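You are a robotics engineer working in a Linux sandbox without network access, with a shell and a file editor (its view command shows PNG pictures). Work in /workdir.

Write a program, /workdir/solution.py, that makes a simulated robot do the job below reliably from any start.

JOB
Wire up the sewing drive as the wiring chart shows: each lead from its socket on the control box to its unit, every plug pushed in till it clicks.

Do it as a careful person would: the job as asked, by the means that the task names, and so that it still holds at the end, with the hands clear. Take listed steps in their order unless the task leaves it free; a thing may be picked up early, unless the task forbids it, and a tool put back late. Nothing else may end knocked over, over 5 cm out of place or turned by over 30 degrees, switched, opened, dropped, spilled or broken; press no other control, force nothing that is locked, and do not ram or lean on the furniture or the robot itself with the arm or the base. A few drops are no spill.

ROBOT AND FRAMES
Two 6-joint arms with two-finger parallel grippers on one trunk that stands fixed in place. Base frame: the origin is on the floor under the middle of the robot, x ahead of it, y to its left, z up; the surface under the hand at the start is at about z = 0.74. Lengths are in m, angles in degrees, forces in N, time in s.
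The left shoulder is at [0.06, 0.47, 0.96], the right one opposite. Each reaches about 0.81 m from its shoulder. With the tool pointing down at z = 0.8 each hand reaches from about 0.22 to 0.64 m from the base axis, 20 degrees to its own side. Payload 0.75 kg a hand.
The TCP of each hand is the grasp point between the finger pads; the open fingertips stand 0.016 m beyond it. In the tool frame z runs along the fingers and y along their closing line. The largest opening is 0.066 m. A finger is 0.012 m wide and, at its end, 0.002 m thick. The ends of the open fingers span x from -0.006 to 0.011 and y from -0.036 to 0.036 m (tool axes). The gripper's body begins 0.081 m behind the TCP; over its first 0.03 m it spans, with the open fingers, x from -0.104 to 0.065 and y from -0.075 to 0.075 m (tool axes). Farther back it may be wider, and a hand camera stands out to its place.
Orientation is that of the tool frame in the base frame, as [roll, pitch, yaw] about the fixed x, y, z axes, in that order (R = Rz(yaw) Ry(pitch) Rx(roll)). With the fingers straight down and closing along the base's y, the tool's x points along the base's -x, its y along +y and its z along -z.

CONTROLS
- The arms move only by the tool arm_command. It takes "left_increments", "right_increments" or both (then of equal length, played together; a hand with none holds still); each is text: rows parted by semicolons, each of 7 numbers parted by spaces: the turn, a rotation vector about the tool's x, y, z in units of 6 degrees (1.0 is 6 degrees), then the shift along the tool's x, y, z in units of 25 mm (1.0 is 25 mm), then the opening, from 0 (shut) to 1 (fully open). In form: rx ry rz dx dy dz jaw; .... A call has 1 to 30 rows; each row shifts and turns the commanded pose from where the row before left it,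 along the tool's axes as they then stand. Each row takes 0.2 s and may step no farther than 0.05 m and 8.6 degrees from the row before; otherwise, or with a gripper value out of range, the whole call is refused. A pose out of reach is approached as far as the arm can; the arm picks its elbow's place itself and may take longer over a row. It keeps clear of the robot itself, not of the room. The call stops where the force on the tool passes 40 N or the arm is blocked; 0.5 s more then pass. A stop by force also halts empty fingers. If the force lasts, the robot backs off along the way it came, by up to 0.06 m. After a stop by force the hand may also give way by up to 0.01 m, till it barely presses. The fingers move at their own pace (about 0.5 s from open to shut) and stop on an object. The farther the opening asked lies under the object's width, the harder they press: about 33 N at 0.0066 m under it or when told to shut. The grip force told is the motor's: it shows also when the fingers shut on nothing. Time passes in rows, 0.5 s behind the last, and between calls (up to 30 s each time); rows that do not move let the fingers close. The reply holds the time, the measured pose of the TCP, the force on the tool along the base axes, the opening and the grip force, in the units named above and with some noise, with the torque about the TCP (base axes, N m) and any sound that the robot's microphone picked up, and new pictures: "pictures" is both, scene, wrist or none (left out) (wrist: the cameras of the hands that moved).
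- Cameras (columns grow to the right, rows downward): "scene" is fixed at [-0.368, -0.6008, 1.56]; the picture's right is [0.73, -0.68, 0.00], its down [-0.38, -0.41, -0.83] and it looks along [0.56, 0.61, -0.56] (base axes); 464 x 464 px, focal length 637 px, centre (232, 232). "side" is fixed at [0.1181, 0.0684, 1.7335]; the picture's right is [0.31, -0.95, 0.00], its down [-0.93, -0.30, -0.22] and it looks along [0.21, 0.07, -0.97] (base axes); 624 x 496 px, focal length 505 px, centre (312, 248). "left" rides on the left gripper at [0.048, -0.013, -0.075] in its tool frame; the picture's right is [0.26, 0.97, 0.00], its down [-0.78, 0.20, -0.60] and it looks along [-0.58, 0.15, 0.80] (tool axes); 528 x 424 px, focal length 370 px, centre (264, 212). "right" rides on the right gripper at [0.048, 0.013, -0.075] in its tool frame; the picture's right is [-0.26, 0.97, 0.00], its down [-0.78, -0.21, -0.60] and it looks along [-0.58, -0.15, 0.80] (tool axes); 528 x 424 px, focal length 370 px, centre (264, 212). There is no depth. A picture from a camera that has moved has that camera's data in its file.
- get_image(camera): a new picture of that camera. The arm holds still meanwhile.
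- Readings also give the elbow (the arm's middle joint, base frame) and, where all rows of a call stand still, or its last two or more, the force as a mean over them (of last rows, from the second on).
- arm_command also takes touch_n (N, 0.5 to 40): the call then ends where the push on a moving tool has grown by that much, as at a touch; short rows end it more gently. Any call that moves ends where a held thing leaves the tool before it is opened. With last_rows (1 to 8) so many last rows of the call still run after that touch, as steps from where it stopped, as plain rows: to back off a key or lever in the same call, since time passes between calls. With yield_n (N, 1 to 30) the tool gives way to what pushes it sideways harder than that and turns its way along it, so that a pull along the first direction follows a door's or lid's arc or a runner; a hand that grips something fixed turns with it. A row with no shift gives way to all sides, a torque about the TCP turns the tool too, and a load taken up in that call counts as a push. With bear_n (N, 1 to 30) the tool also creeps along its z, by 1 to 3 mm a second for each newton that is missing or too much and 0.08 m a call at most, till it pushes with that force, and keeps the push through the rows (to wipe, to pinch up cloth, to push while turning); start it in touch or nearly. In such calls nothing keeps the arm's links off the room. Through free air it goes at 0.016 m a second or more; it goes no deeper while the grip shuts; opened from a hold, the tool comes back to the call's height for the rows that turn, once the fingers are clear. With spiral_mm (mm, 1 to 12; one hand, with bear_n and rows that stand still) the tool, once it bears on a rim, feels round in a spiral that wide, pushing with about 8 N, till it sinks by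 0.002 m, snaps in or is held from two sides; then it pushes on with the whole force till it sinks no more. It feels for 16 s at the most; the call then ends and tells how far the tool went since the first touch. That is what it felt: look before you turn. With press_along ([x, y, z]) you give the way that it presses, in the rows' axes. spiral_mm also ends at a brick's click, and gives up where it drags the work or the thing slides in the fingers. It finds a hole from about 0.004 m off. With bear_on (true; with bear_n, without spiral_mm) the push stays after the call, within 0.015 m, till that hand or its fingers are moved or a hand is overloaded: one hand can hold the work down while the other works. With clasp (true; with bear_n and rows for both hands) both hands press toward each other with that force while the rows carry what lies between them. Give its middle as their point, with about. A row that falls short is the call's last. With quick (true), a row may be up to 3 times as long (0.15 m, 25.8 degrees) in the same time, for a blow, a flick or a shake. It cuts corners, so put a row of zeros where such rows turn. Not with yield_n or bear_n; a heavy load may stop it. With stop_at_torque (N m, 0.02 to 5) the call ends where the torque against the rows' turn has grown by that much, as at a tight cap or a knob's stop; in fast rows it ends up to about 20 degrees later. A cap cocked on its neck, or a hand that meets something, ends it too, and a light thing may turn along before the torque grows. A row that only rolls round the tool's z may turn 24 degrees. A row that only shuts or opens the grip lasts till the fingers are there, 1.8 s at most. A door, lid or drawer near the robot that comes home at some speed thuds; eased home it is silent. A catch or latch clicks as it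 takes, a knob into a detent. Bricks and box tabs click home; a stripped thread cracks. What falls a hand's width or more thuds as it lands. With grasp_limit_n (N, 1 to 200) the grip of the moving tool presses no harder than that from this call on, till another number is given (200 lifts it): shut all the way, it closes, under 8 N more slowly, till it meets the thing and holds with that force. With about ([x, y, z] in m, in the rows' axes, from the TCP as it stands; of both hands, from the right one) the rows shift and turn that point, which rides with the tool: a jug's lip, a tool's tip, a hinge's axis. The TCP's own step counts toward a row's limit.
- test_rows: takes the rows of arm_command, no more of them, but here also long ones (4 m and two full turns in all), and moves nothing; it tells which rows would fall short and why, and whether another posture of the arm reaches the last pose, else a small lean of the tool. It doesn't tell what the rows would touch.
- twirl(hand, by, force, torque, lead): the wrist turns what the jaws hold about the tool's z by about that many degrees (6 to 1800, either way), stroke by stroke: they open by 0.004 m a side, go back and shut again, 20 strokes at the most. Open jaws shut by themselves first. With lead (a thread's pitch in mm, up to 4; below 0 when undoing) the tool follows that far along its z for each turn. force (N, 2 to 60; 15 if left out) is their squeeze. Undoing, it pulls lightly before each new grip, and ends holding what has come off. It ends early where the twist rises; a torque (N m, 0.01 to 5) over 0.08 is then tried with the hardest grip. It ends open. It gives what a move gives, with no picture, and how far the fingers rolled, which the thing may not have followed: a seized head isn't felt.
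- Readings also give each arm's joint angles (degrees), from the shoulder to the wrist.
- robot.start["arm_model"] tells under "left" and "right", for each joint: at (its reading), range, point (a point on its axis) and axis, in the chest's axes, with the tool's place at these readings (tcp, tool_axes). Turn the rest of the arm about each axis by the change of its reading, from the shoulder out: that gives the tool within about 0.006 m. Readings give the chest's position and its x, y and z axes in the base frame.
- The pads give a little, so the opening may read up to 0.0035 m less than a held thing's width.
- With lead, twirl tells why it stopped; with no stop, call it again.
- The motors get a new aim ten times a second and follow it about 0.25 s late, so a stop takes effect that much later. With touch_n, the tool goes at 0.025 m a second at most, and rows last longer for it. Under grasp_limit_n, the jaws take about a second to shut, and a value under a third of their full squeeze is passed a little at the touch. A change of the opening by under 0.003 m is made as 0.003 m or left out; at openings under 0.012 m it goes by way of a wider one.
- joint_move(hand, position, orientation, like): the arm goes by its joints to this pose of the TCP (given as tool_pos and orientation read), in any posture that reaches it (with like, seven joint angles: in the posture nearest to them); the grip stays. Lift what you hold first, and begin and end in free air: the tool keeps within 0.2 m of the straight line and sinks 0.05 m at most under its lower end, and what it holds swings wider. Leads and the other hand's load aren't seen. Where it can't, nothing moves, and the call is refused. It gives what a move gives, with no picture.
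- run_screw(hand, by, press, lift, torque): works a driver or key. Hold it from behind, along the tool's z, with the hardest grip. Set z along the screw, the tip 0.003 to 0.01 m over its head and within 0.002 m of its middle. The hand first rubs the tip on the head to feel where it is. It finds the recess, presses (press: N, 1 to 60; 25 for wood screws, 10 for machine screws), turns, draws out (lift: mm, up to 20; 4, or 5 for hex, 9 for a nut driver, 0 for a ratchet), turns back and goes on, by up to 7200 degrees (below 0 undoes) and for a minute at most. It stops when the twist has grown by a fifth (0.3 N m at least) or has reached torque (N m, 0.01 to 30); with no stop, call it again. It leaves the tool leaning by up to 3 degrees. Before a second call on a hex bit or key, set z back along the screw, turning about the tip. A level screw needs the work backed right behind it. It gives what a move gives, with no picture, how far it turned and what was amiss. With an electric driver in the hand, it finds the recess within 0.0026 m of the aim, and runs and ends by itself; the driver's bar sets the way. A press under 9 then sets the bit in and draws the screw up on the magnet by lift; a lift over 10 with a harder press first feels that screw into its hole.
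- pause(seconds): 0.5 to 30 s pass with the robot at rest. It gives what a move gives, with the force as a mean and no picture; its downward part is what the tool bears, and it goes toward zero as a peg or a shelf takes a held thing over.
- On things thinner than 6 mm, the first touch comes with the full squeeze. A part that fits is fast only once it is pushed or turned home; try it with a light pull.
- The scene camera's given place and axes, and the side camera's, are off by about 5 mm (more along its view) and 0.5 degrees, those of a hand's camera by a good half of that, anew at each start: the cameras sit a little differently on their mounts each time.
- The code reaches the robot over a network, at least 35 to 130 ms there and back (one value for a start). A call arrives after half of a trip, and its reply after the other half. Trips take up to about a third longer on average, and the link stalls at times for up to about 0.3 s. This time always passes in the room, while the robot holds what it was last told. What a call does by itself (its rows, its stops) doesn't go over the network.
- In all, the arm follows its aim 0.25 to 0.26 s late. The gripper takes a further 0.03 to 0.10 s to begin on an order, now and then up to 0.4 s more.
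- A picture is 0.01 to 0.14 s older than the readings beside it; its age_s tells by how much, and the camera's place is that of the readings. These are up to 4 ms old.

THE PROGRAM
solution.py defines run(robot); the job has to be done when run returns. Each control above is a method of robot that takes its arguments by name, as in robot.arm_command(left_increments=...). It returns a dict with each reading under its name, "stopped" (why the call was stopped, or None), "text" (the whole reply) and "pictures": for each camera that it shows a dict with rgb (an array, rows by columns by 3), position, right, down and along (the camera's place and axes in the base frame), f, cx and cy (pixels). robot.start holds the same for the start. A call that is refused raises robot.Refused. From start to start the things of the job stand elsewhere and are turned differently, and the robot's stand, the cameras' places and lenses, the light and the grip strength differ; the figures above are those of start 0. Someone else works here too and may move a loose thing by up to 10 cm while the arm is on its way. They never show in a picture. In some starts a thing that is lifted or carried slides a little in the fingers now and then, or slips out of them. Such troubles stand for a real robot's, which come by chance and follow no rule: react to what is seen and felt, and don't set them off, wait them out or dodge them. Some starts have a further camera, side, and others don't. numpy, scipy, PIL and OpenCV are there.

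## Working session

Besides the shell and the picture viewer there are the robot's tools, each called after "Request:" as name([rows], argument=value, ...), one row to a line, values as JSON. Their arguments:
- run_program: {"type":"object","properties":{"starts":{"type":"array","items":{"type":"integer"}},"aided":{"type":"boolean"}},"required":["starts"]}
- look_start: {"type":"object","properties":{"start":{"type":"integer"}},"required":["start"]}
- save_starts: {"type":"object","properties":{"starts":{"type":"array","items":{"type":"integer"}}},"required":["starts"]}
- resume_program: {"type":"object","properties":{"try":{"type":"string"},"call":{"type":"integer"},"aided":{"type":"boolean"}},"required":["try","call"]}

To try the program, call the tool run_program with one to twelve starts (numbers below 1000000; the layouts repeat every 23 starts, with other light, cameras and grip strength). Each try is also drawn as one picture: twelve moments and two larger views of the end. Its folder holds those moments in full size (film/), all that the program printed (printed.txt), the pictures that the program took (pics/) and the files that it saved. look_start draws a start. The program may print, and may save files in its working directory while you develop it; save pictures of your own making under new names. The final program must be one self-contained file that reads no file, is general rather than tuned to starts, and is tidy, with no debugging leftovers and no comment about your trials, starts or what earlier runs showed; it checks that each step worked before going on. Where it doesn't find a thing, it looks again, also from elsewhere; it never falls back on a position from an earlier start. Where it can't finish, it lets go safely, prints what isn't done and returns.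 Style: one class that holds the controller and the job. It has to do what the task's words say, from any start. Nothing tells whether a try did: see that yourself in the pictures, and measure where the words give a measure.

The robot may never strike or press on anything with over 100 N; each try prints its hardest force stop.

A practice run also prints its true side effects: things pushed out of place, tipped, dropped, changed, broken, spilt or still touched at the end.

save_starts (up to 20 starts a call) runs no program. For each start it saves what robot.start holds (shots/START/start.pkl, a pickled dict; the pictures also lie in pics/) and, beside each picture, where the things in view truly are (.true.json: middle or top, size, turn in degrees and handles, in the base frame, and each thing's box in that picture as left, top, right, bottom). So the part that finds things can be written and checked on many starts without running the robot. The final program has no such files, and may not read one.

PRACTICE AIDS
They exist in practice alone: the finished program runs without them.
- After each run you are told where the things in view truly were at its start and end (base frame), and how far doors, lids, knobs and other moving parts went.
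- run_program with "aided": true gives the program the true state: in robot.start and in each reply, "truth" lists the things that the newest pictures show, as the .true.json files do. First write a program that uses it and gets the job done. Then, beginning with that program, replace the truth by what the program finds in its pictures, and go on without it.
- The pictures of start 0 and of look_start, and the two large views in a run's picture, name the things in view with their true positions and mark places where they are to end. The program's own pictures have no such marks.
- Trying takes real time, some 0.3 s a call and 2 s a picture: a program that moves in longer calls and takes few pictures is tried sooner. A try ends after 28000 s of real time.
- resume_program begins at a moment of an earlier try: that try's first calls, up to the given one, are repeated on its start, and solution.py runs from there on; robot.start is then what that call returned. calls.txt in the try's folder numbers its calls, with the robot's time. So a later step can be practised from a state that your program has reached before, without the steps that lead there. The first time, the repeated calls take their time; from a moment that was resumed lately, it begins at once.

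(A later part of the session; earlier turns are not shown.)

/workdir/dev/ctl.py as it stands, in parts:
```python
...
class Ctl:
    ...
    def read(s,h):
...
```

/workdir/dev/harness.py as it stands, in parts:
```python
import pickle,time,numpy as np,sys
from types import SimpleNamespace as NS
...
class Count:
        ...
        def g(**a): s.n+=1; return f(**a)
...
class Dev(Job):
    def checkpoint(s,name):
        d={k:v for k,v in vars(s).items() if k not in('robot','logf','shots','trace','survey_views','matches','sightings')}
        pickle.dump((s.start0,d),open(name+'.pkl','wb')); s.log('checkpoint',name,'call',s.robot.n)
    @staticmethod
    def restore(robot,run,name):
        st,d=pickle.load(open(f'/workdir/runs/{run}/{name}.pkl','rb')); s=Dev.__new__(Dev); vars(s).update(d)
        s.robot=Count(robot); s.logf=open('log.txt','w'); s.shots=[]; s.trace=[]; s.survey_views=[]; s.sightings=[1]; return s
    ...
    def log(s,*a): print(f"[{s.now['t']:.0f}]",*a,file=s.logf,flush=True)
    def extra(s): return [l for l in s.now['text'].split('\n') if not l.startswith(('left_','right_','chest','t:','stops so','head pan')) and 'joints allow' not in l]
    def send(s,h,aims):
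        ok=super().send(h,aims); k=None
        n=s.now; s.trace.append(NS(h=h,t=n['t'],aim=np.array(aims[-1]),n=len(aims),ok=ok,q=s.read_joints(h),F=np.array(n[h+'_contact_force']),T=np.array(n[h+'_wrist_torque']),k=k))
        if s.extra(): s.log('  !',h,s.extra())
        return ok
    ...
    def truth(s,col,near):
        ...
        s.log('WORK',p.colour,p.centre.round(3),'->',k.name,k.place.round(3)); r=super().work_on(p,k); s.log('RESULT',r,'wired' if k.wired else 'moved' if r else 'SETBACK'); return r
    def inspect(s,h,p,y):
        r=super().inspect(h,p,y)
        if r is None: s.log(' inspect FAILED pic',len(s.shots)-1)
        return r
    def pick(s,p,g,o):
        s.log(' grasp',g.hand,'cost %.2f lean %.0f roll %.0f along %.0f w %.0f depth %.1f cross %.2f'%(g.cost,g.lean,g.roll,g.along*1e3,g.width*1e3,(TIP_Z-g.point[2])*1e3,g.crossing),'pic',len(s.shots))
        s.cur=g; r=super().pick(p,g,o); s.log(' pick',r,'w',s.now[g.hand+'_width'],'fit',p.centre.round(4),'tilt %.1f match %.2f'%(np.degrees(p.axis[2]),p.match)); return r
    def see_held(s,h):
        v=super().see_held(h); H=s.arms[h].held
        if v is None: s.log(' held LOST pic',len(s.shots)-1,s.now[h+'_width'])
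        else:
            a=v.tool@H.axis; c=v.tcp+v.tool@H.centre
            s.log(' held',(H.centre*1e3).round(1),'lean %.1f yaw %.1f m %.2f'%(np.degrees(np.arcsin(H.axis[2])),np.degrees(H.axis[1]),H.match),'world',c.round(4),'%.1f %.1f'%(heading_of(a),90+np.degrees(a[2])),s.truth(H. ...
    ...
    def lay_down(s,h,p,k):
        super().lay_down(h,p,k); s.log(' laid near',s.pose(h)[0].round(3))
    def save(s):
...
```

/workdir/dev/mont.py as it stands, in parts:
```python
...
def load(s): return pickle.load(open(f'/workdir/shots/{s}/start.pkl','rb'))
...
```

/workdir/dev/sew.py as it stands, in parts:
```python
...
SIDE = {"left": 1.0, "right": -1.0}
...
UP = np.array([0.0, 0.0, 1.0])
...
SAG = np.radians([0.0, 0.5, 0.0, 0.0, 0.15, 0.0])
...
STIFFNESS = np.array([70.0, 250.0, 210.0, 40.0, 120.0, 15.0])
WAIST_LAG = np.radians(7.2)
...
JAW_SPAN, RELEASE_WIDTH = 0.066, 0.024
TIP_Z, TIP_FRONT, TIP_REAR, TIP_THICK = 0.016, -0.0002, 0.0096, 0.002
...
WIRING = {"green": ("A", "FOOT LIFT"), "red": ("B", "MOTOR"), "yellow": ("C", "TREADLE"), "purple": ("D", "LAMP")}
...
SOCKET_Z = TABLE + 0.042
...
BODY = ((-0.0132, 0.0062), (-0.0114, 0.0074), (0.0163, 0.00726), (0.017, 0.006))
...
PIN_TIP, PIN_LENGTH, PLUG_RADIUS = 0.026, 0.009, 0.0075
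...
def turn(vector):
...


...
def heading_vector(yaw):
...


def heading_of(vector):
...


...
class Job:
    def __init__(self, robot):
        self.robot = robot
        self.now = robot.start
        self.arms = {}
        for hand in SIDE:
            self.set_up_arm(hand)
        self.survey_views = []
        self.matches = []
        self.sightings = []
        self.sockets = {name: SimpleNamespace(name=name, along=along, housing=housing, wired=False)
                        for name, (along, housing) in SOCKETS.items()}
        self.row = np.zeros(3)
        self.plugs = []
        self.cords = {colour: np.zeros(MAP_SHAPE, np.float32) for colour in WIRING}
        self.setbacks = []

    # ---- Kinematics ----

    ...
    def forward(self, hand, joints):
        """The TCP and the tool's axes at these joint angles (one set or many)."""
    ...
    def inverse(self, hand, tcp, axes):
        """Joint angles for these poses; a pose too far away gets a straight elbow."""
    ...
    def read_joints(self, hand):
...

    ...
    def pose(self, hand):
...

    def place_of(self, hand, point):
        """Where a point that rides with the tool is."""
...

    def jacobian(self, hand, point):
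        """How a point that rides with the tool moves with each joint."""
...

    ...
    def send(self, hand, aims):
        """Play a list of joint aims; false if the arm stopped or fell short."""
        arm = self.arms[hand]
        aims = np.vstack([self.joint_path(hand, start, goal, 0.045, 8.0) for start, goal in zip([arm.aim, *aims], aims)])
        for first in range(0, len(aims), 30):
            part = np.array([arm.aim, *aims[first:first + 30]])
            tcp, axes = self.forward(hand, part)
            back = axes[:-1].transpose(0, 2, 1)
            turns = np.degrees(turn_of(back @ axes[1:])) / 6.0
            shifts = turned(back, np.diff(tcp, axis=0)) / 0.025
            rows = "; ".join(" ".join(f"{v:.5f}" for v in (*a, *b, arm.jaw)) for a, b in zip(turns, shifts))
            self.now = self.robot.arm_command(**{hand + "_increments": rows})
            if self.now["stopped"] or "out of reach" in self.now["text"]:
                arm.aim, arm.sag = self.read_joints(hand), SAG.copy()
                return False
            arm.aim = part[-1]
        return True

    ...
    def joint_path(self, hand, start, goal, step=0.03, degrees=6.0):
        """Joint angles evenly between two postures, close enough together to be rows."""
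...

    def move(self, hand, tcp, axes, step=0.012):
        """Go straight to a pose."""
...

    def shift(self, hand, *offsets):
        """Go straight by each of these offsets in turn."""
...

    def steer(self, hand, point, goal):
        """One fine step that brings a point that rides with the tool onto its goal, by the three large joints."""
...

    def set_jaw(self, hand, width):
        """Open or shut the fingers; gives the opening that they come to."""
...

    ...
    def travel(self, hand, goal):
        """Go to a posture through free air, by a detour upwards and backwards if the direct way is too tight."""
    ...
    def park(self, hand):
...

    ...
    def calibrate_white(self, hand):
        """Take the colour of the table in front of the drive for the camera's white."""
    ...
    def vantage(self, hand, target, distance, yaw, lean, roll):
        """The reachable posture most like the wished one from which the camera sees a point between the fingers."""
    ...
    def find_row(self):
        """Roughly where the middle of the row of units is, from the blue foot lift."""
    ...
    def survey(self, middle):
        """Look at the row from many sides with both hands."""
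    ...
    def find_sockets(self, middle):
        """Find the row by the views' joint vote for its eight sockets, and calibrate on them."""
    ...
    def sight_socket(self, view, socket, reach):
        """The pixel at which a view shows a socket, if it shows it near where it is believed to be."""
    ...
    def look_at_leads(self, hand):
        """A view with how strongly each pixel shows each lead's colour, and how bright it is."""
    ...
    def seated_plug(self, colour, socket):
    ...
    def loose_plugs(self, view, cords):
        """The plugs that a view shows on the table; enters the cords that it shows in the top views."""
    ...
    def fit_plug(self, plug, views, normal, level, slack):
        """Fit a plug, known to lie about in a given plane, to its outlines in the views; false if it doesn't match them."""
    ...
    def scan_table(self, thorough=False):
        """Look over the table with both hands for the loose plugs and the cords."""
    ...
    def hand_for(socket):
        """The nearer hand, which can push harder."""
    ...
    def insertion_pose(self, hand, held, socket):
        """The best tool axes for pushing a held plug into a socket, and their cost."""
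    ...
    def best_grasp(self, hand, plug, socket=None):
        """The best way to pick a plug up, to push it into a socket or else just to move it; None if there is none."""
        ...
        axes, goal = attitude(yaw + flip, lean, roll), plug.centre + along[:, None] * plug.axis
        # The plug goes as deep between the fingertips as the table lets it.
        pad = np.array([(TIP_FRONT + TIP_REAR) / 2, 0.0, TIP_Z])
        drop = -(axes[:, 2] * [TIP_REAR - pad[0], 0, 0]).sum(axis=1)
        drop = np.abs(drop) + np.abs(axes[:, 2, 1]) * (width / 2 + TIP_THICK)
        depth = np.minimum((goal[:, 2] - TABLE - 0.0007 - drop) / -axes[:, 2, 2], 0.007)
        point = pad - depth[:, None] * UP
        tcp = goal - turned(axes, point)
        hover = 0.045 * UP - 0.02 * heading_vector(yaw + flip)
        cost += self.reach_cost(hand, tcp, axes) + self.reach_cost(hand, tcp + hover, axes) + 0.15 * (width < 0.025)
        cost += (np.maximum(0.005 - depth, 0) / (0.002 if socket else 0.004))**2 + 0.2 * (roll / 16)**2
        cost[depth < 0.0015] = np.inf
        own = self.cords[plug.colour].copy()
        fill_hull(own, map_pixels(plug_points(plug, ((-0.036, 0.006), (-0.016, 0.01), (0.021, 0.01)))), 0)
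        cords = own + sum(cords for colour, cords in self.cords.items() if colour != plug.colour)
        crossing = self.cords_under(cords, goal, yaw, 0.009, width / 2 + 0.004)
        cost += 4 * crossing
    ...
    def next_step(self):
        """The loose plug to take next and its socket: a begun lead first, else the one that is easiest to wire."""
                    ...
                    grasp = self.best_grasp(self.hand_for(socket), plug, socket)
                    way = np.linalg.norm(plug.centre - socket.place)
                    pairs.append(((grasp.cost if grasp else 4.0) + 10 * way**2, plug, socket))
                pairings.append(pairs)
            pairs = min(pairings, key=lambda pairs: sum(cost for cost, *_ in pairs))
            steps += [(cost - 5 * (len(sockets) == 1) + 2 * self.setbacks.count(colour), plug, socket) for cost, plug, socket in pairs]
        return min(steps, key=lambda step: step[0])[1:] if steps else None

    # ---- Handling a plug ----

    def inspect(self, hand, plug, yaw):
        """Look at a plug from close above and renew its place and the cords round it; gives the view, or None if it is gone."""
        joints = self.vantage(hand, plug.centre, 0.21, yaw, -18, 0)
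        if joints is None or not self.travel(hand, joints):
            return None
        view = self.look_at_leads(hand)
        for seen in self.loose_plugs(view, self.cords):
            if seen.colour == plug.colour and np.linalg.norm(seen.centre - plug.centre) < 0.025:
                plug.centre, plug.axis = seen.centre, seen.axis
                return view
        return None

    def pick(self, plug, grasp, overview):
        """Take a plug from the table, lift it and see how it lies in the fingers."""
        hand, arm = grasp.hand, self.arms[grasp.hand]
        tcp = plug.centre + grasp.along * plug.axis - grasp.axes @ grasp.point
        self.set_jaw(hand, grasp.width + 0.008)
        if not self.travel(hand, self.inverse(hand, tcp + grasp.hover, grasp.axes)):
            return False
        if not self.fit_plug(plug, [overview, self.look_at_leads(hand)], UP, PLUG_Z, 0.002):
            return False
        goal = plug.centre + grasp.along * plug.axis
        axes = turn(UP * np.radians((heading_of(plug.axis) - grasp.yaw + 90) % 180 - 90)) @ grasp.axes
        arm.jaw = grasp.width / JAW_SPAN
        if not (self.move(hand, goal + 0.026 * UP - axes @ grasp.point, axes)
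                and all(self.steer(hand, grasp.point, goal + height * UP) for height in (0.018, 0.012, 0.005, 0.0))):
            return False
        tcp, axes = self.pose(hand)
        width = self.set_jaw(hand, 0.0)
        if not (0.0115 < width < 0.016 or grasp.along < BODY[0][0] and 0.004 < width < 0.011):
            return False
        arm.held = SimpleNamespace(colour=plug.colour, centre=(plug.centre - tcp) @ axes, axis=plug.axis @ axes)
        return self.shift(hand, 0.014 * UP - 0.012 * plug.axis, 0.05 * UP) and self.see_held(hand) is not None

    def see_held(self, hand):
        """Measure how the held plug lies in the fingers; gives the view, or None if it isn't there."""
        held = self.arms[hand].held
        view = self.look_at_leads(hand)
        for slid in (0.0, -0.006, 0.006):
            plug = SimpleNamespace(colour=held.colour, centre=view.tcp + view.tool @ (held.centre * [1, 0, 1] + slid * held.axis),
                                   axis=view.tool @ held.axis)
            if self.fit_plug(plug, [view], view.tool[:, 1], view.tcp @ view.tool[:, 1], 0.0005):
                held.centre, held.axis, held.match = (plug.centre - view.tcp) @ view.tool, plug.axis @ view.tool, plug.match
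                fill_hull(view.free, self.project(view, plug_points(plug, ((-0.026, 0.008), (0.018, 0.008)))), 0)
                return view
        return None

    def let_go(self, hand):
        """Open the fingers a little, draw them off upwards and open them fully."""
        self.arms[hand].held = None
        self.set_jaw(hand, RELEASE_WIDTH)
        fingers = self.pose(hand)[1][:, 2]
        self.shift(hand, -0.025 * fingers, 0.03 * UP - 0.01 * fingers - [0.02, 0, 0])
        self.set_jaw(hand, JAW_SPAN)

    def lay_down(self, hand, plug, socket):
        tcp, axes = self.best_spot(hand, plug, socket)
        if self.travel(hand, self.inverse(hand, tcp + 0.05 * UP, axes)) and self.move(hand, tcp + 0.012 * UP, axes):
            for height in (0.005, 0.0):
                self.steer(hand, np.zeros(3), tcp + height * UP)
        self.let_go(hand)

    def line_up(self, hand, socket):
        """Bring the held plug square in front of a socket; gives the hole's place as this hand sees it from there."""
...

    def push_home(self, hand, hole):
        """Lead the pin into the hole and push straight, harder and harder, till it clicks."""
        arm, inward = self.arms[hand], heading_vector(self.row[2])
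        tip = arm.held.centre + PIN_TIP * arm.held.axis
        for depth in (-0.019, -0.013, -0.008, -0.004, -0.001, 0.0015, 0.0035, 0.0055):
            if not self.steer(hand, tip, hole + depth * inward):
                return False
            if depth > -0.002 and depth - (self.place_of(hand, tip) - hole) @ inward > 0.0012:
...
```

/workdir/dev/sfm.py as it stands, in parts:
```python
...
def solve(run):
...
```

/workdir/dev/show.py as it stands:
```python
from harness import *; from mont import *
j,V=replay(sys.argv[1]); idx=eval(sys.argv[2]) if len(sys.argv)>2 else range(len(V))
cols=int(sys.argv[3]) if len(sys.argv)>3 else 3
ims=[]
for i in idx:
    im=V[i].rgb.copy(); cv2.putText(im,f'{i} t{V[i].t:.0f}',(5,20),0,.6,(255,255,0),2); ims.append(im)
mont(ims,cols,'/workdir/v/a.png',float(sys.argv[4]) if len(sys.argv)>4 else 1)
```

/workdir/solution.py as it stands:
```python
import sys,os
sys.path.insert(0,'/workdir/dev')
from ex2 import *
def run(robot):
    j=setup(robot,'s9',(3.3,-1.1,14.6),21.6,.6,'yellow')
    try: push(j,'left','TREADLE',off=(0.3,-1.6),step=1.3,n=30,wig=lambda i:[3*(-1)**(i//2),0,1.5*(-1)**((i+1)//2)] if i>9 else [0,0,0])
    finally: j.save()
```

View /workdir/v/a.png

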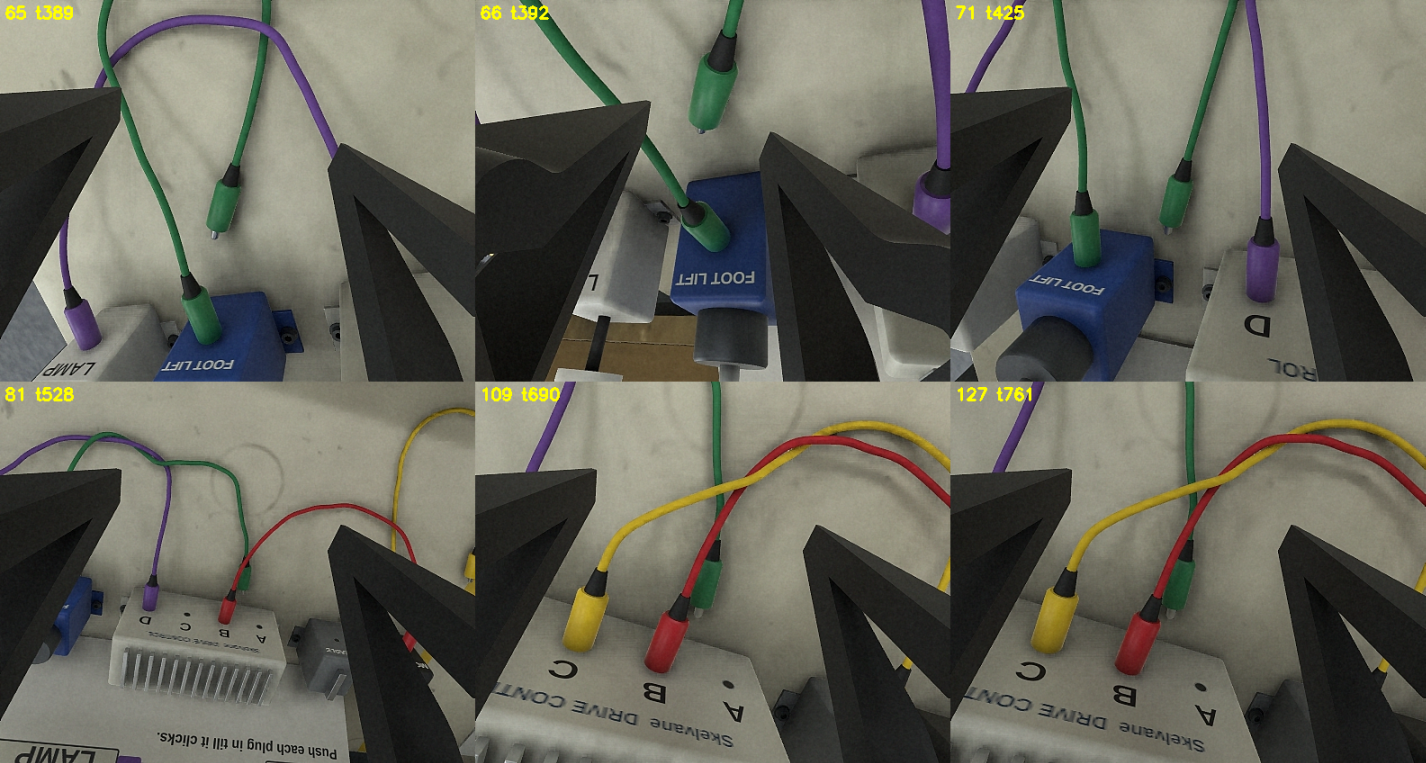

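```bash
cd /workdir/dev; cp sew.py sew_v2.py; python3 - <<'E'
s=open('sew.py').read()
s=s.replace('''        self.setbacks = []
''','''        self.setbacks = []
        self.clicks = 0
''')
s=s.replace('''rows})
            if self.now["stopped"]''','''rows})
            self.clicks += "snap" in self.now["text"] or "click" in self.now["text"]
            if self.now["stopped"]''')
s=s.replace("hover = 0.045 * UP - 0.02 * heading_vector(yaw + flip)","hover = 0.05 * UP - 0.015 * heading_vector(yaw + flip)")
i=s.index("    # ---- Handling a plug ----")
j=s.index("    def see_held(")
s=s[:i]+'''    # ---- Handling a plug ----

    def close_views(self, hand, target, yaw):
        """Views of a point from close above: first along this heading, then from either side."""
        for swing, lean, roll in ((0, -18, 0), (25, -25, 25), (-25, -25, -25), (0, 8, 0)):
            joints = self.vantage(hand, target, 0.21, yaw + swing, lean, roll)
            if joints is not None and self.travel(hand, joints):
                yield self.look_at_leads(hand)

    def find_again(self, view, plug, within):
        """Renew a plug's place, and the cords round it, from a view; false if the view doesn't show it nearby."""
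        alike = [seen for seen in self.loose_plugs(view, self.cords) if seen.colour == plug.colour]
        seen = min(alike, key=lambda seen: np.linalg.norm(seen.centre - plug.centre), default=None)
        if seen is None or np.linalg.norm(seen.centre - plug.centre) > within:
            return False
        plug.centre, plug.axis = seen.centre, seen.axis
        return True

    def inspect(self, hand, plug, yaw):
        return any(self.find_again(view, plug, 0.025) for view in self.close_views(hand, plug.centre, yaw))

    def grip(self, plug, grasp):
        """Come down over a plug, have a last look at it, and shut the fingers on it."""
        hand, arm = grasp.hand, self.arms[grasp.hand]
        tcp = plug.centre + grasp.along * plug.axis - grasp.axes @ grasp.point
        self.set_jaw(hand, grasp.width + 0.004)
        if not (self.travel(hand, self.inverse(hand, tcp + grasp.hover, grasp.axes)) and self.move(hand, tcp + 0.48 * grasp.hover, grasp.axes)):
            return False
        view, seen = self.look_at_leads(hand), SimpleNamespace(**vars(plug))
        if self.fit_plug(seen, [view], UP, plug.centre[2], 0.001):
            plug.centre, plug.axis = seen.centre, seen.axis
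        elif not self.find_again(view, plug, 0.015):
            return False
        goal = plug.centre + grasp.along * plug.axis
        axes = turn(UP * np.radians((heading_of(plug.axis) - grasp.yaw + 90) % 180 - 90)) @ grasp.axes
        arm.jaw = grasp.width / JAW_SPAN
        if not (self.move(hand, goal + 0.018 * UP - axes @ grasp.point, axes)
                and all(self.steer(hand, grasp.point, goal + height * UP) for height in (0.013, 0.005, 0.0))):
            return False
        if self.place_of(hand, grasp.point)[2] > goal[2] + 0.0035:
            return False
        tcp, axes = self.pose(hand)
        width = self.set_jaw(hand, 0.0)
        if not (0.0115 < width < 0.016 or grasp.along < BODY[0][0] and 0.004 < width < 0.011):
            return False
        arm.held = SimpleNamespace(colour=plug.colour, centre=(plug.centre - tcp) @ axes, axis=plug.axis @ axes)
        return True

    def pick(self, plug, grasp):
        """Take a plug from the table, lift it and see how it lies in the fingers."""
        return (self.grip(plug, grasp) and self.shift(grasp.hand, 0.014 * UP - 0.012 * plug.axis, 0.05 * UP)
                and self.see_held(grasp.hand) is not None)

'''+s[j:]
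s=s.replace("view.tcp @ view.tool[:, 1], 0.0005)","view.tcp @ view.tool[:, 1], 0.0015)")
i=s.index("    def push_home(")
s=s[:i]+'''    def pin_tip(self, hand):
        held = self.arms[hand].held
        return held.centre + PIN_TIP * held.axis

    def enter(self, hand, socket, hole):
        """Lead the pin into the hole by the large joints alone, with the wrist set so that the plug arrives square."""
        inward, tip = heading_vector(self.row[2]), self.pin_tip(hand)
        axes = self.insertion_pose(hand, self.arms[hand].held, socket)[0]
        joints = self.inverse(hand, hole + 0.003 * inward - axes @ tip, axes)
        joints[:3] -= np.linalg.solve(self.jacobian(hand, tip)[:, :3], 0.018 * inward)
        if not self.move(hand, *self.forward(hand, joints), 0.004):
            return False
        for depth in (-0.011, -0.007, -0.004, -0.001, 0.0015, 0.0035):
            if not self.steer(hand, tip, hole + depth * inward):
                return False
            if depth > -0.002 and depth - (self.place_of(hand, tip) - hole) @ inward > 0.0012:
                break
        return True

    def push_home(self, hand, hole, axes):
        """Push straight, harder and harder and with a little wiggle against the friction, till the plug clicks."""
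        arm, inward, tip, clicks = self.arms[hand], heading_vector(self.row[2]), self.pin_tip(hand), self.clicks
        for step in range(30):
            miss = self.place_of(hand, tip) - hole
            depth = miss @ inward
            if self.clicks > clicks or np.linalg.norm(miss - depth * inward) > 0.005 or depth > 0.016:
                break
            if np.linalg.norm(self.now[hand + "_contact_force"]) > 35 or step > 12 and depth < 0.0025:
                break
            wiggle = np.radians(2.5 * (-1)**(step // 2) * inward + 1.3 * (-1)**((step + 1) // 2) * UP) * (step > 6)
            facing = turn(wiggle) @ axes
            on_line = self.inverse(hand, hole + depth * inward - facing @ tip, facing)
            push = (1.0 if step > 6 else 2.0) * inward
            aim = arm.aim + on_line - self.joints(hand) + push @ self.jacobian(hand, tip) / STIFFNESS
            waist = self.read_joints(hand)[0]
            aim[0] = np.clip(aim[0], waist - WAIST_LAG, waist + WAIST_LAG)
            if not self.send(hand, [aim]):
                break
        arm.sag = SAG.copy()
        self.send(hand, self.joint_path(hand, arm.aim, self.read_joints(hand) - arm.sag, 0.015))
        return self.clicks > clicks

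    def depth_in(self, socket, tip):
        """How deep a pin's tip is in a socket; nothing if it is beside the hole."""
        miss = (tip - socket.place) @ turn(UP * np.radians(self.row[2]))
        return miss[0] if np.linalg.norm(miss[1:]) < 0.003 else 0.0

    def insert(self, hand, socket):
        """Push the held plug into a socket, looking at it anew after each push that doesn't bring it home."""
        inward = heading_vector(self.row[2])
        for _ in range(4):
            tip = self.place_of(hand, self.pin_tip(hand))
            if self.depth_in(socket, tip) > 0.0025:
                hole = tip - self.depth_in(socket, tip) * inward
                axes, cost = self.insertion_pose(hand, self.arms[hand].held, socket)
                if cost > 8 or not self.move(hand, tip - axes @ self.pin_tip(hand), axes):
                    break
            else:
                hole = self.line_up(hand, socket)
                if hole is None or not self.enter(hand, socket, hole):
                    break
                axes = self.pose(hand)[1]
            socket.wired = self.push_home(hand, hole, axes)
            if socket.wired or self.see_held(hand) is None:
                break
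            depth = self.depth_in(socket, self.place_of(hand, self.pin_tip(hand)))
            socket.wired = depth > PIN_LENGTH - 0.001
            if socket.wired:
                break
            if depth <= 0.0025:
                self.shift(hand, -0.03 * inward)
        return socket.wired

    def check(self, socket):
        """See whether a socket has its plug fully in; gives the plug if that is only part of the way in."""
        colour = next(colour for colour, names in WIRING.items() if socket.name in names)
        for view in self.close_views(self.hand_for(socket), socket.place - 0.02 * heading_vector(self.row[2]), self.row[2]):
            plug = self.seated_plug(colour, socket)
            if self.fit_plug(plug, [view], UP, SOCKET_Z, 0.0005):
                depth = self.depth_in(socket, plug.centre + PIN_TIP * plug.axis)
                socket.wired = depth > PIN_LENGTH - 0.0022
                return None if socket.wired else plug
            if self.sight_socket(view, socket, 0.002) is not None:
                socket.wired = False
                break
        return None

    def secure(self, socket):
        """Check a socket, and push its plug on if that stands out."""
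        hand = self.hand_for(socket)
        plug = self.check(socket)
        grasp = plug and self.best_grasp(hand, plug, socket)
        if grasp:
            if self.grip(plug, grasp) and self.see_held(hand) is not None:
                self.insert(hand, socket)
            self.release(hand, plug, socket)

    def release(self, hand, plug, socket):
        """Leave a plug in its socket, or else lay it on the table."""
        held = self.arms[hand].held and self.now[hand + "_width"] > 0.003
        if held and not socket.wired:
            if self.depth_in(socket, self.place_of(hand, self.pin_tip(hand))) > 0:
                self.shift(hand, -0.03 * heading_vector(self.row[2]))
                self.see_held(hand)
            self.lay_down(hand, plug, socket)
        self.let_go(hand)

    def work_on(self, plug, socket):
        """Push a plug into its socket, or else move it to where that can be done; false on a setback."""
        hand = self.hand_for(socket)
        grasp = self.best_grasp(hand, plug, socket)
        if not grasp:
            grasps = [grasp for mover in SIDE if (grasp := self.best_grasp(mover, plug))]
            if not grasps:
                return False
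            grasp = min(grasps, key=lambda grasp: grasp.cost)
        mover, done = grasp.hand, False
        if self.inspect(mover, plug, grasp.yaw):
            direct = mover == hand and self.best_grasp(hand, plug, socket)
            grasp = direct or self.best_grasp(mover, plug)
            if grasp:
                picked = self.pick(plug, grasp)
                done = picked and (not direct or self.insert(hand, socket))
                self.release(mover, plug, socket)
                if picked and not done:
                    self.secure(socket)
        self.park(mover)
        return done or socket.wired

    def final_check(self):
        for hand in SIDE:
            for socket in sorted(self.sockets.values(), key=lambda socket: socket.along):
                if self.hand_for(socket) == hand:
                    self.secure(socket)
            self.park(hand)
        return all(socket.wired for socket in self.sockets.values())

    def wire_up(self):
        thorough = False
        for _ in range(22):
            if all(socket.wired for socket in self.sockets.values()) and self.final_check():
                return
            self.scan_table(thorough)
            step = self.next_step()
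            thorough = not step
            if step and not self.work_on(*step):
                self.setbacks.append(step[0].colour)
'''
s=s.replace('''                self.steer(hand, np.zeros(3), tcp + height * UP)
        self.let_go(hand)
''','''                self.steer(hand, np.zeros(3), tcp + height * UP)
''')
open('sew.py','w').write(s)

h=open('harness.py').read()
i=h.index("    def inspect("); j=h.index("    def see_held(")
h=h[:i]+'''    def inspect(s,h,p,y):
        n=len(s.shots); r=super().inspect(h,p,y)
        if not r or len(s.shots)>n+1: s.log(' inspect',r,'pics',n,len(s.shots)-1)
        return r
    def grip(s,p,g):
        c=p.centre.copy(); n=len(s.shots); r=super().grip(p,g)
        s.log(' grip',r,g.hand,'cost %.2f lean %.0f roll %.0f along %.0f w %.0f depth %.1f cross %.2f'%(g.cost,g.lean,g.roll,g.along*1e3,g.width*1e3,(TIP_Z-g.point[2])*1e3,g.crossing),'pic',n,'w',s.now[g.hand+'_width'],'moved',((p.centre-c)*1e3).round(1),'z %.1f tilt %.1f'%(p.centre[2]*1e3-740,np.degrees(p.axis[2])),'miss',((s.place_of(g.hand,g.point)-p.centre-g.along*p.axis)*1e3).round(1)); return r
    def check(s,k):
        n=len(s.shots); s.last=None; r=super().check(k); s.log(' check',k.name,k.wired,'half' if r else '','depth',s.last,'pics',n,len(s.shots)-1); return r
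    def depth_in(s,k,tip):
        s.last=((tip-k.place)*1e3).round(1); return super().depth_in(k,tip)
'''+h[j:]
i=h.index("    def push_home("); j=h.index("    def lay_down(")
h=h[:i]+'''    def push_home(s,h,hole,axes):
        n=len(s.trace); r=super().push_home(h,hole,axes); H=s.arms[h].held; tip=H.centre+PIN_TIP*H.axis; R=turn(UP*np.radians(s.row[2])); o=[]
        for t in s.trace[n-5:]:
            p,a=s.forward(h,t.q+s.arms[h].error[:6]); o.append('%.1f,%.1f,%.1f'%tuple((p+a@tip-hole)@R*1e3))
        t=s.trace[-2]; s.log(' push',r,'steps',len(s.trace)-n-1,'Fmax %.0f'%max(np.linalg.norm(t.F) for t in s.trace[n-1:]),'waist %.1f'%np.degrees(t.aim-t.q)[0],s.truth(H.colour,hole),'|',' '.join(o)); return r
'''+h[j:]
h=h.replace("super().lay_down(h,p,k); s.log(' laid near',s.pose(h)[0].round(3))","super().lay_down(h,p,k); H=s.arms[h].held; s.log(' laid at',s.place_of(h,H.centre).round(3),'%.0f'%heading_of(s.pose(h)[1]@H.axis))")
h=h.replace("        pickle.dump((s.start0,d),open(name+'.pkl','wb')); s.log('checkpoint',name,'call',s.robot.n)","        d['cords']={k:(v*255).astype(np.uint8) for k,v in d['cords'].items()}\n        pickle.dump((s.start0,d),gzip.open(name+'.pkl','wb',1)); s.log('checkpoint',name,'call',s.robot.n)")
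h=h.replace("st,d=pickle.load(open(f'/workdir/runs/{run}/{name}.pkl','rb')); s=","st,d=pickle.load(gzip.open(f'/workdir/runs/{run}/{name}.pkl','rb')); d['cords']={k:v.astype(np.float32)/255 for k,v in d['cords'].items()}; s=")
h=h.replace("import pickle,","import gzip,pickle,").replace("        if s.extra(): s.log","        if s.extra() not in([],['heard: snap']): s.log")
open('harness.py','w').write(h)
E
cat > stub.py <<'E'
import sys,os
sys.path.insert(0,'/workdir/dev')
from harness import *
def run(robot):
    j=Dev(robot)
    try:
        for h in SIDE: j.park(h)
        m=j.find_row(); j.park('right')
        j.log(j.survey(m),j.find_sockets(m),j.row,len(j.sightings))
        for h in SIDE: j.calibrate_white(h); a=j.arms[h]; j.log(h,np.degrees(a.error[:9]).round(2),a.error[9:]*1e3,np.degrees(a.play).round(2))
        j.wire_up()
    finally: j.save()
E
cp stub.py ../solution.py; cat > sumry.py <<'E'
import sys,glob,re
for d in sorted(sum([glob.glob(f'/workdir/runs/{a}*') for a in sys.argv[1:]],[])):
    try: L=open(d+'/log.txt').read().split('\n')
    except: continue
    o=[]; ck=[]
    for l in L:
        w=l.split()
        if len(w)<2: continue
        if w[1]=='WORK': o.append('\n  '+w[0]+w[2][0]+'>'+l.split('-> ')[1][:2].strip()+':')
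        elif w[1]=='grip': o.append(w[3][0]+('' if w[2]=='True' else 'GRIPFAIL(pic%s)'%w[w.index('pic')+1]))
        elif w[1]=='push': o.append(('+' if w[2]=='True' else 'NO')+w[4]+'/'+w[6])
        elif w[1]=='laid': o.append('laid')
        elif w[1]=='inspect': o.append('insp'+w[2][0]+w[-1])
        elif w[1]=='!': o.append('!'+l[l.index("['")+2:][:75])
        elif 'LOST' in l: o.append('LOST'+w[4])
        elif w[1]=='hole' and w[2]=='None': o.append('NOLINE')
        elif w[1]=='RESULT' and w[3]=='SETBACK': o.append('SETBACK')
        elif w[1]=='scan' and (w[2]=='True' or w[5]=='[]'): o.append('SCAN'+w[2][0]+str(l.count('(')))
        elif w[1]=='check': m=re.search(r'depth \[ *(\S+)',l); ck.append((m[1] if m else '?')+('' if 'True' in l else 'X')+('' if w[-1]==w[-2] else '*'))
    print(d.split('/')[-1],L[-2].split()[0],' '.join(o).replace('\n  ','| '),'\n   checks',' '.join(ck))
E
python3 -c "import harness"
```

```text
(no output)
```

Request:
run_program(starts=[1,2,3,4], aided=true)

```text
start 1: the program ran to its end; ended at 762 s after 582 calls; force stops 1, the hardest at 43 N; side effects: none; picture: runs/024_start1/film.png
truly, at the start (base frame, m): red lead middle [0.33, -0.071, 0.743]; red plug middle [0.417, 0.009, 0.747], turned -71.0 degrees; red plug middle [0.447, -0.082, 0.747], turned -69.0 degrees; yellow lead middle [0.293, 0.195, 0.743]; yellow plug middle [0.365, 0.291, 0.747], turned -62.0 degrees; yellow plug middle [0.412, 0.202, 0.747], turned -62.0 degrees; green lead middle [0.342, -0.294, 0.743]; green plug middle [0.415, -0.2, 0.747], turned -63.0 degrees; green plug middle [0.461, -0.289, 0.747], turned -63.0 degrees; purple lead middle [0.305, -0.161, 0.747]; purple plug middle [0.393, -0.088, 0.747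], turned 144.0 degrees; purple plug middle [0.388, -0.158, 0.748], turned 75.0 degrees; keeper nut middle [0.404, 0.377, 0.749], turned -90.0 degrees; guide roller middle [0.254, 0.387, 0.747], turned -90.0 degrees; keeper plate middle [0.325, 0.413, 0.744], turned -90.0 degrees; keeper nut middle [0.404, 0.433, 0.749], turned -90.0 degrees
truly, at the end (base frame, m): red lead middle [0.39, 0.132, 0.759]; red plug middle [0.482, 0.249, 0.782], turned -87.0 degrees; red plug middle [0.483, 0.021, 0.782], turned -90.0 degrees; yellow lead middle [0.443, 0.021, 0.773]; yellow plug middle [0.482, 0.159, 0.782], turned -88.0 degrees; yellow plug middle [0.483, -0.021, 0.782], turned -91.0 degrees; green lead middle [0.428, -0.036, 0.782]; green plug middle [0.482, 0.062, 0.782], turned -96.0 degrees; purple lead middle [0.431, -0.106, 0.773]; purple plug middle [0.483, -0.063, 0.782], turned 90.0 degrees; purple plug middle [0.482, -0.249, 0.782], turned 87.0 degrees; guide roller middle [0.254, 0.387, 0.747], turned -90.0 degrees; guide roller middle [0.254, 0.445, 0.747], turned -90.0 degrees; keeper plate middle [0.325, 0.413, 0.744], turned -90.0 degrees; black lock pin middle [0.365, 0.503, 0.771], turned -90.0 degrees; keeper nut middle [0.404, 0.377, 0.749], turned -90.0 degrees

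start 2: the program ran to its end; ended at 1011 s after 761 calls; force stops 2, the hardest at 44 N; side effects: none; picture: runs/024_start2/film.png
truly, at the start (base frame, m): red lead middle [0.268, 0.039, 0.744]; red plug middle [0.384, 0.06, 0.747], turned -104.0 degrees; red plug middle [0.361, -0.035, 0.747], turned -106.0 degrees; yellow lead middle [0.307, 0.15, 0.743]; yellow plug middle [0.389, 0.237, 0.747], turned -68.0 degrees; yellow plug middle [0.427, 0.145, 0.747], turned -68.0 degrees; green lead middle [0.313, -0.256, 0.743]; green plug middle [0.427, -0.222, 0.747], turned -98.0 degrees; green plug middle [0.413, -0.321, 0.747], turned -98.0 degrees; purple lead middle [0.328, -0.025, 0.743]; purple plug middle [0.445, -0.046, 0.747], turned -125.0 degrees; purple plug middle [0.388, -0.128, 0.747], turned -125.0 degrees; keeper nut middle [0.404, 0.327, 0.749], turned -90.0 degrees; guide roller middle [0.254, 0.337, 0.747], turned -90.0 degrees; keeper plate middle [0.325, 0.363, 0.744], turned -90.0 degrees; wiring chart middle [0.675, -0.059, 0.873], turned -88.0 degrees
truly, at the end (base frame, m): red lead middle [0.39, 0.086, 0.758]; red plug middle [0.483, 0.2, 0.782], turned -89.0 degrees; red plug middle [0.482, -0.028, 0.781], turned -92.0 degrees; yellow lead middle [0.423, 0.004, 0.775]; yellow plug middle [0.482, 0.109, 0.782], turned -88.0 degrees; green lead middle [0.397, -0.114, 0.762]; green plug middle [0.481, -0.21, 0.783], turned -90.0 degrees; purple lead middle [0.391, -0.182, 0.759]; purple plug middle [0.482, -0.113, 0.781], turned -90.0 degrees; purple plug middle [0.483, -0.299, 0.782], turned -92.0 degrees; black lock pin middle [0.365, 0.453, 0.771], turned -90.0 degrees; guide roller middle [0.254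, 0.337, 0.747], turned -90.0 degrees; guide roller middle [0.254, 0.395, 0.747], turned -90.0 degrees; keeper plate middle [0.325, 0.363, 0.744], turned -90.0 degrees; green stop pin middle [0.409, 0.453, 0.78], turned -90.0 degrees; guide roller middle [0.254, 0.453, 0.747], turned -90.0 degrees

start 3: the program ran to its end; ended at 787 s after 615 calls; force stops 0; side effects: none; picture: runs/024_start3/film.png
truly, at the start (base frame, m): red lead middle [0.272, 0.054, 0.743]; red plug middle [0.376, 0.11, 0.747], turned -86.0 degrees; red plug middle [0.383, 0.011, 0.747], turned -86.0 degrees; yellow lead middle [0.264, 0.309, 0.743]; yellow plug middle [0.381, 0.286, 0.747], turned -126.0 degrees; yellow plug middle [0.322, 0.205, 0.747], turned -126.0 degrees; green lead middle [0.265, -0.141, 0.744]; green plug middle [0.365, -0.077, 0.747], turned -83.0 degrees; green plug middle [0.379, -0.176, 0.747], turned -82.0 degrees; purple lead middle [0.269, -0.08, 0.743]; purple plug middle [0.381, -0.041, 0.747], turned -96.0 degrees; purple plug middle [0.372, -0.14, 0.747], turned -96.0 degrees; wiring chart middle [0.622, -0.003, 0.873], turned -91.0 degrees; keeper nut middle [0.354, 0.377, 0.749], turned -90.0 degrees; keeper plate middle [0.275, 0.413, 0.744], turned -90.0 degrees; arm handle middle [0.419, 0.433, 0.771], turned -90.0 degrees
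truly, at the end (base frame, m): red lead middle [0.338, 0.135, 0.763]; red plug middle [0.433, 0.249, 0.782], turned -89.0 degrees; red plug middle [0.432, 0.022, 0.782], turned -93.0 degrees; yellow lead middle [0.344, 0.079, 0.772]; yellow plug middle [0.431, -0.021, 0.782], turned 91.0 degrees; yellow plug middle [0.433, 0.16, 0.782], turned -89.0 degrees; green lead middle [0.337, -0.048, 0.775]; green plug middle [0.433, 0.063, 0.782], turned -90.0 degrees; green plug middle [0.432, -0.16, 0.781], turned -91.0 degrees; purple lead middle [0.342, -0.129, 0.773]; purple plug middle [0.431, -0.063, 0.781], turned -90.0 degrees; purple plug middle [0.432, -0.249, 0.782], turned -93.0 degrees; keeper nut middle [0.354, 0.377, 0.749], turned -90.0 degrees; black lock pin middle [0.315, 0.503, 0.771], turned -90.0 degrees; keeper plate middle [0.275, 0.413, 0.744], turned -90.0 degrees; green stop pin middle [0.359, 0.503, 0.78], turned -90.0 degrees

start 4: the program ran to its end; ended at 659 s after 488 calls; force stops 0; side effects: none; picture: runs/024_start4/film.png
truly, at the start (base frame, m): red lead middle [0.306, 0.026, 0.744]; red plug middle [0.388, 0.111, 0.747], turned -66.0 degrees; red plug middle [0.425, 0.022, 0.747], turned -71.0 degrees; yellow lead middle [0.307, 0.243, 0.743]; yellow plug middle [0.421, 0.28, 0.747], turned -97.0 degrees; yellow plug middle [0.409, 0.181, 0.747], turned -97.0 degrees; green lead middle [0.288, -0.136, 0.743]; green plug middle [0.382, -0.062, 0.747], turned -77.0 degrees; green plug middle [0.405, -0.159, 0.747], turned -77.0 degrees; purple lead middle [0.382, 0.002, 0.743]; purple plug middle [0.482, 0.069, 0.747], turned -81.0 degrees; purple plug middle [0.497, -0.031, 0.747], turned -81.0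 degrees; guide roller middle [0.304, 0.487, 0.747], turned -90.0 degrees; keeper nut middle [0.454, 0.477, 0.749], turned -90.0 degrees; keeper plate middle [0.375, 0.513, 0.744], turned -90.0 degrees
truly, at the end (base frame, m): red lead middle [0.446, 0.232, 0.775]; red plug middle [0.533, 0.121, 0.782], turned -91.0 degrees; red plug middle [0.533, 0.35, 0.782], turned -89.0 degrees; yellow lead middle [0.432, 0.17, 0.759]; yellow plug middle [0.533, 0.26, 0.782], turned -90.0 degrees; yellow plug middle [0.532, 0.079, 0.781], turned -91.0 degrees; green lead middle [0.437, 0.051, 0.764]; green plug middle [0.532, 0.162, 0.782], turned -88.0 degrees; green plug middle [0.532, -0.059, 0.781], turned -91.0 degrees; purple lead middle [0.432, -0.049, 0.761]; purple plug middle [0.532, 0.036, 0.782], turned -88.0 degrees; purple plug middle [0.532, -0.149, 0.782], turned -92.0 degrees; guide roller middle [0.304, 0.487, 0.747], turned -90.0 degrees; keeper plate middle [0.375, 0.513, 0.744], turned -90.0 degrees; guide roller middle [0.304, 0.545, 0.747], turned -90.0 degrees; keeper nut middle [0.454, 0.477, 0.749], turned -90.0 degrees
```

```bash
cd /workdir/dev; python3 sumry.py 024
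```

```text
024_start1 [758] | [107]p>LA: r +13/23 | [167]p>D: r +6/24 | [225]y>TR: l +8/24 | [282]y>C: l laid | [326]y>C: r +4/21 | [382]r>MO: l +6/17 | [439]r>B: l +7/21 | [495]g>FO: r +8/32 | [551]g>A: r laid | [596]g>A: l laid | [643]g>A: l !stopped in row 1 (left hand): the force on the tool passed its limit at 43  laid SETBACK | [701]g>A: l +7/23 
   checks ?X* 10. 8.6 7.9 7.7 8.7 8.9 9.6 10.
024_start2 [1007] | [107]r>B: r +9/19 | [165]r>MO: l +8/22 | [222]y>TR: l +11/20 | [278]y>C: lGRIPFAIL(pic50) SETBACK | [314]p>LA: r +9/23 | [369]p>D: r +9/21 | [426]g>FO: r +9/20 | [481]g>A: rGRIPFAIL(pic80) SETBACK | [515]y>C: lGRIPFAIL(pic86) SETBACK | [550]g>A: !stopped in row 1 (right hand): the force on the tool passed its limit at 40 rGRIPFAIL(pic92) SETBACK | [584]y>C: lGRIPFAIL(pic98) SETBACK | [619]g>A: !stopped in row 1 (right hand): the force on the tool passed its limit at 44 rGRIPFAIL(pic104) SETBACK | [654]y>C: lGRIPFAIL(pic110) SETBACK | [688]g>A: r !stopped in row 9 (right hand): the arm was blocked; the commanded pose is n laid | [729]g>A: r laid | [774]g>A: l +11/23 | [833]y>C: lGRIPFAIL(pic138) SETBACK | [868]y>C: lGRIPFAIL(pic144) SETBACK | [903]y>C: l laid | [947]y>C: r +9/22 
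   checks 7.8 8.3 9. 9. 8.9 9.8 10.9 9.3
024_start3 [784] | [109]r>B: l +9/23 | [167]r>MO: l +8/20 | [223]p>D: r +12/20 | [283]p>LA: r +9/17 | [339]g>FO: r +10/16 | [394]g>A: r laid | [438]y>TR: l laid | [480]y>TR: l +8/16 | [536]y>C: l laid | [581]y>C: l laid | [627]y>C: r +18/20 SCANF0 SCANT1 | [726]g>A: l +6/18 
   checks 8. 9.4 9.5 9. 9.1 9.2 8.2 8.2
024_start4 [655] | [112]p>D: l +8/20 | [172]p>LA: r +7/20 | [233]y>C: l +12/29 | [298]y>TR: l +11/22 | [359]g>FO: r +9/25 | [421]g>A: r !stopped in row 6 (right hand): the arm was blocked; the commanded pose is n laid | [467]g>A: l +8/18 | [528]r>B: l +11/26 | [588]r>MO: l +8/24 
   checks 9.2 8.9 9.5 10.1 9.7 9.9 9.1 8.9
```

```bash
cd /workdir/dev
grep -h -B1 -A0 -E "grip False|  ! " ../runs/024_start2/log.txt | cut -c1-210 | grep -v "^--" | head -40; sed -n '/^\[643\] WORK/,/RESULT/p' ../runs/024_start1/log.txt | cut -c1-220;  sed -n '/^\[421\] WORK/,/RESULT/p' ../runs/024_start4/log.txt | cut -c1-220; python3 show.py 024_start2 "[49,50,79,80,92,144]" 3 .9
```

```text
[278] WORK yellow [0.434 0.139 0.747] -> C [ 0.501 -0.067  0.782]
[291]  grip False left cost 0.28 lean 20 roll 0 along 6 w 21 depth 5.6 cross 0.01 pic 50 w 0.0207 moved [-0.3  0.2  0.3] z 7.8 tilt 0.0 miss [ 2.  -1.5  3.9]
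[481] WORK green [ 0.445 -0.206  0.747] -> A [0.501 0.017 0.782]
[492]  grip False right cost 0.21 lean 20 roll 0 along -9 w 28 depth 5.4 cross 0.01 pic 80 w 0.0282 moved [-0.4 -0.8  0.2] z 7.7 tilt 0.3 miss [2.3 6.7 6.2]
[515] WORK yellow [0.434 0.14  0.747] -> C [ 0.501 -0.067  0.782]
[527]  grip False left cost 0.05 lean 20 roll 0 along 1 w 28 depth 5.6 cross 0.00 pic 86 w 0.027 moved [-0.3  0.2  0.2] z 7.8 tilt 0.1 miss [ 3.5 -0.2  6.4]
[550] WORK green [ 0.471 -0.204  0.747] -> A [0.501 0.017 0.782]
[562]   ! right ['stopped in row 1 (right hand): the force on the tool passed its limit at 40 N (the readings are from after the stop); the commanded pose is now the measured one']
[562]  grip False right cost 0.59 lean 30 roll 0 along -9 w 21 depth 4.9 cross 0.00 pic 92 w 0.0223 moved [-0.6 -0.   0.3] z 7.6 tilt -0.2 miss [-6.   8.9 25.2]
[584] WORK yellow [0.435 0.14  0.747] -> C [ 0.501 -0.067  0.782]
[596]  grip False left cost 0.05 lean 20 roll 0 along 1 w 28 depth 5.6 cross 0.00 pic 98 w 0.0269 moved [-0.5  0.1  0.4] z 8.0 tilt 0.2 miss [ 3.5 -1.   7.3]
[619] WORK green [ 0.47  -0.204  0.747] -> A [0.501 0.017 0.782]
[631]   ! right ['stopped in row 1 (right hand): the force on the tool passed its limit at 44 N (the readings are from after the stop); the commanded pose is now the measured one']
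[631]  grip False right cost 0.96 lean 30 roll 0 along -9 w 21 depth 4.9 cross 0.07 pic 104 w 0.0218 moved [-0.4 -0.6  0.2] z 7.6 tilt -0.5 miss [-1.6  4.8 20.6]
[654] WORK yellow [0.434 0.14  0.747] -> C [ 0.501 -0.067  0.782]
[666]  grip False left cost 0.05 lean 20 roll 0 along 1 w 28 depth 5.4 cross 0.00 pic 110 w 0.0267 moved [-0.3  0.2  0.3] z 7.7 tilt 0.1 miss [ 2.7 -0.7  6.4]
[704]  held [ 4.   0.1 19. ] lean 71.4 yaw -1.1 m 0.59 world [ 0.4496 -0.1979  0.7881] -34.3 51.2 [([0.448, -0.203, 0.784], -24.0, 39)] pic 117
[707]   ! right ['stopped in row 9 (right hand): the arm was blocked; the commanded pose is now the measured one']
[833] WORK yellow [0.435 0.14  0.747] -> C [ 0.501 -0.067  0.782]
[846]  grip False left cost 0.14 lean 20 roll 0 along -4 w 28 depth 5.5 cross 0.00 pic 138 w 0.0267 moved [-0.3 -0.1  0.2] z 7.8 tilt 0.0 miss [ 3.8 -0.4  6.8]
[868] WORK yellow [0.435 0.14  0.747] -> C [ 0.501 -0.067  0.782]
[880]  grip False left cost 0.11 lean 20 roll 0 along -4 w 28 depth 5.5 cross 0.00 pic 144 w 0.0269 moved [0.  0.1 0.3] z 7.8 tilt 0.2 miss [ 3.2 -2.3  8.8]
[643] WORK green [ 0.343 -0.046  0.747] -> A [0.5   0.057 0.782]
[657]  grip True left cost 1.55 lean 21 roll -4 along 4 w 21 depth 4.9 cross 0.28 pic 103 w 0.0121 moved [-1.1  2.8  0.5] z 8.4 tilt 1.0 miss [-0.3  0.   0.6]
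[659]  held [ 8.6 -0.8  2.1] lean -2.7 yaw -0.7 m 0.98 world [ 0.3298 -0.0507  0.8168] 14.0 113.4 [([0.329, -0.046, 0.818], 161.0, 114)] pic 104
[664]  held [ 8.6 -0.8  2.4] lean -3.5 yaw -0.3 m 1.00 world [0.4457 0.0561 0.7805] -0.0 90.0 [([0.444, 0.061, 0.781], 183.0, 89)] pic 105
[664]  hole [0.  0.3 0.3] roll -15
[669]   ! left ['stopped in row 1 (left hand): the force on the tool passed its limit at 43 N (the readings are from after the stop); the commanded pose is now the measured one']
[674]  laid at [0.346 0.013 0.755] 0
[681]  check A False  depth None pics 106 107
[685] RESULT False SETBACK
[421] WORK green [ 0.387 -0.061  0.747] -> A [0.543 0.169 0.782]
[436]  grip True right cost 0.19 lean 10 roll 0 along 11 w 28 depth 5.7 cross 0.00 pic 66 w 0.0139 moved [-0.4 -0.1  0.1] z 7.3 tilt -0.2 miss [ 0.8  1.  -0.1]
[438]  held [15.9 -0.4  9.7] lean 8.7 yaw 2.4 m 0.89 world [ 0.3745 -0.0645  0.8054] 15.4 89.9 [([0.378, -0.069, 0.806], 15.0, 89)] pic 67
[442]   ! right ['stopped in row 6 (right hand): the arm was blocked; the commanded pose is now the measured one']
[442]  laid at [ 0.372 -0.005  0.762] -4
[451] RESULT True moved
```

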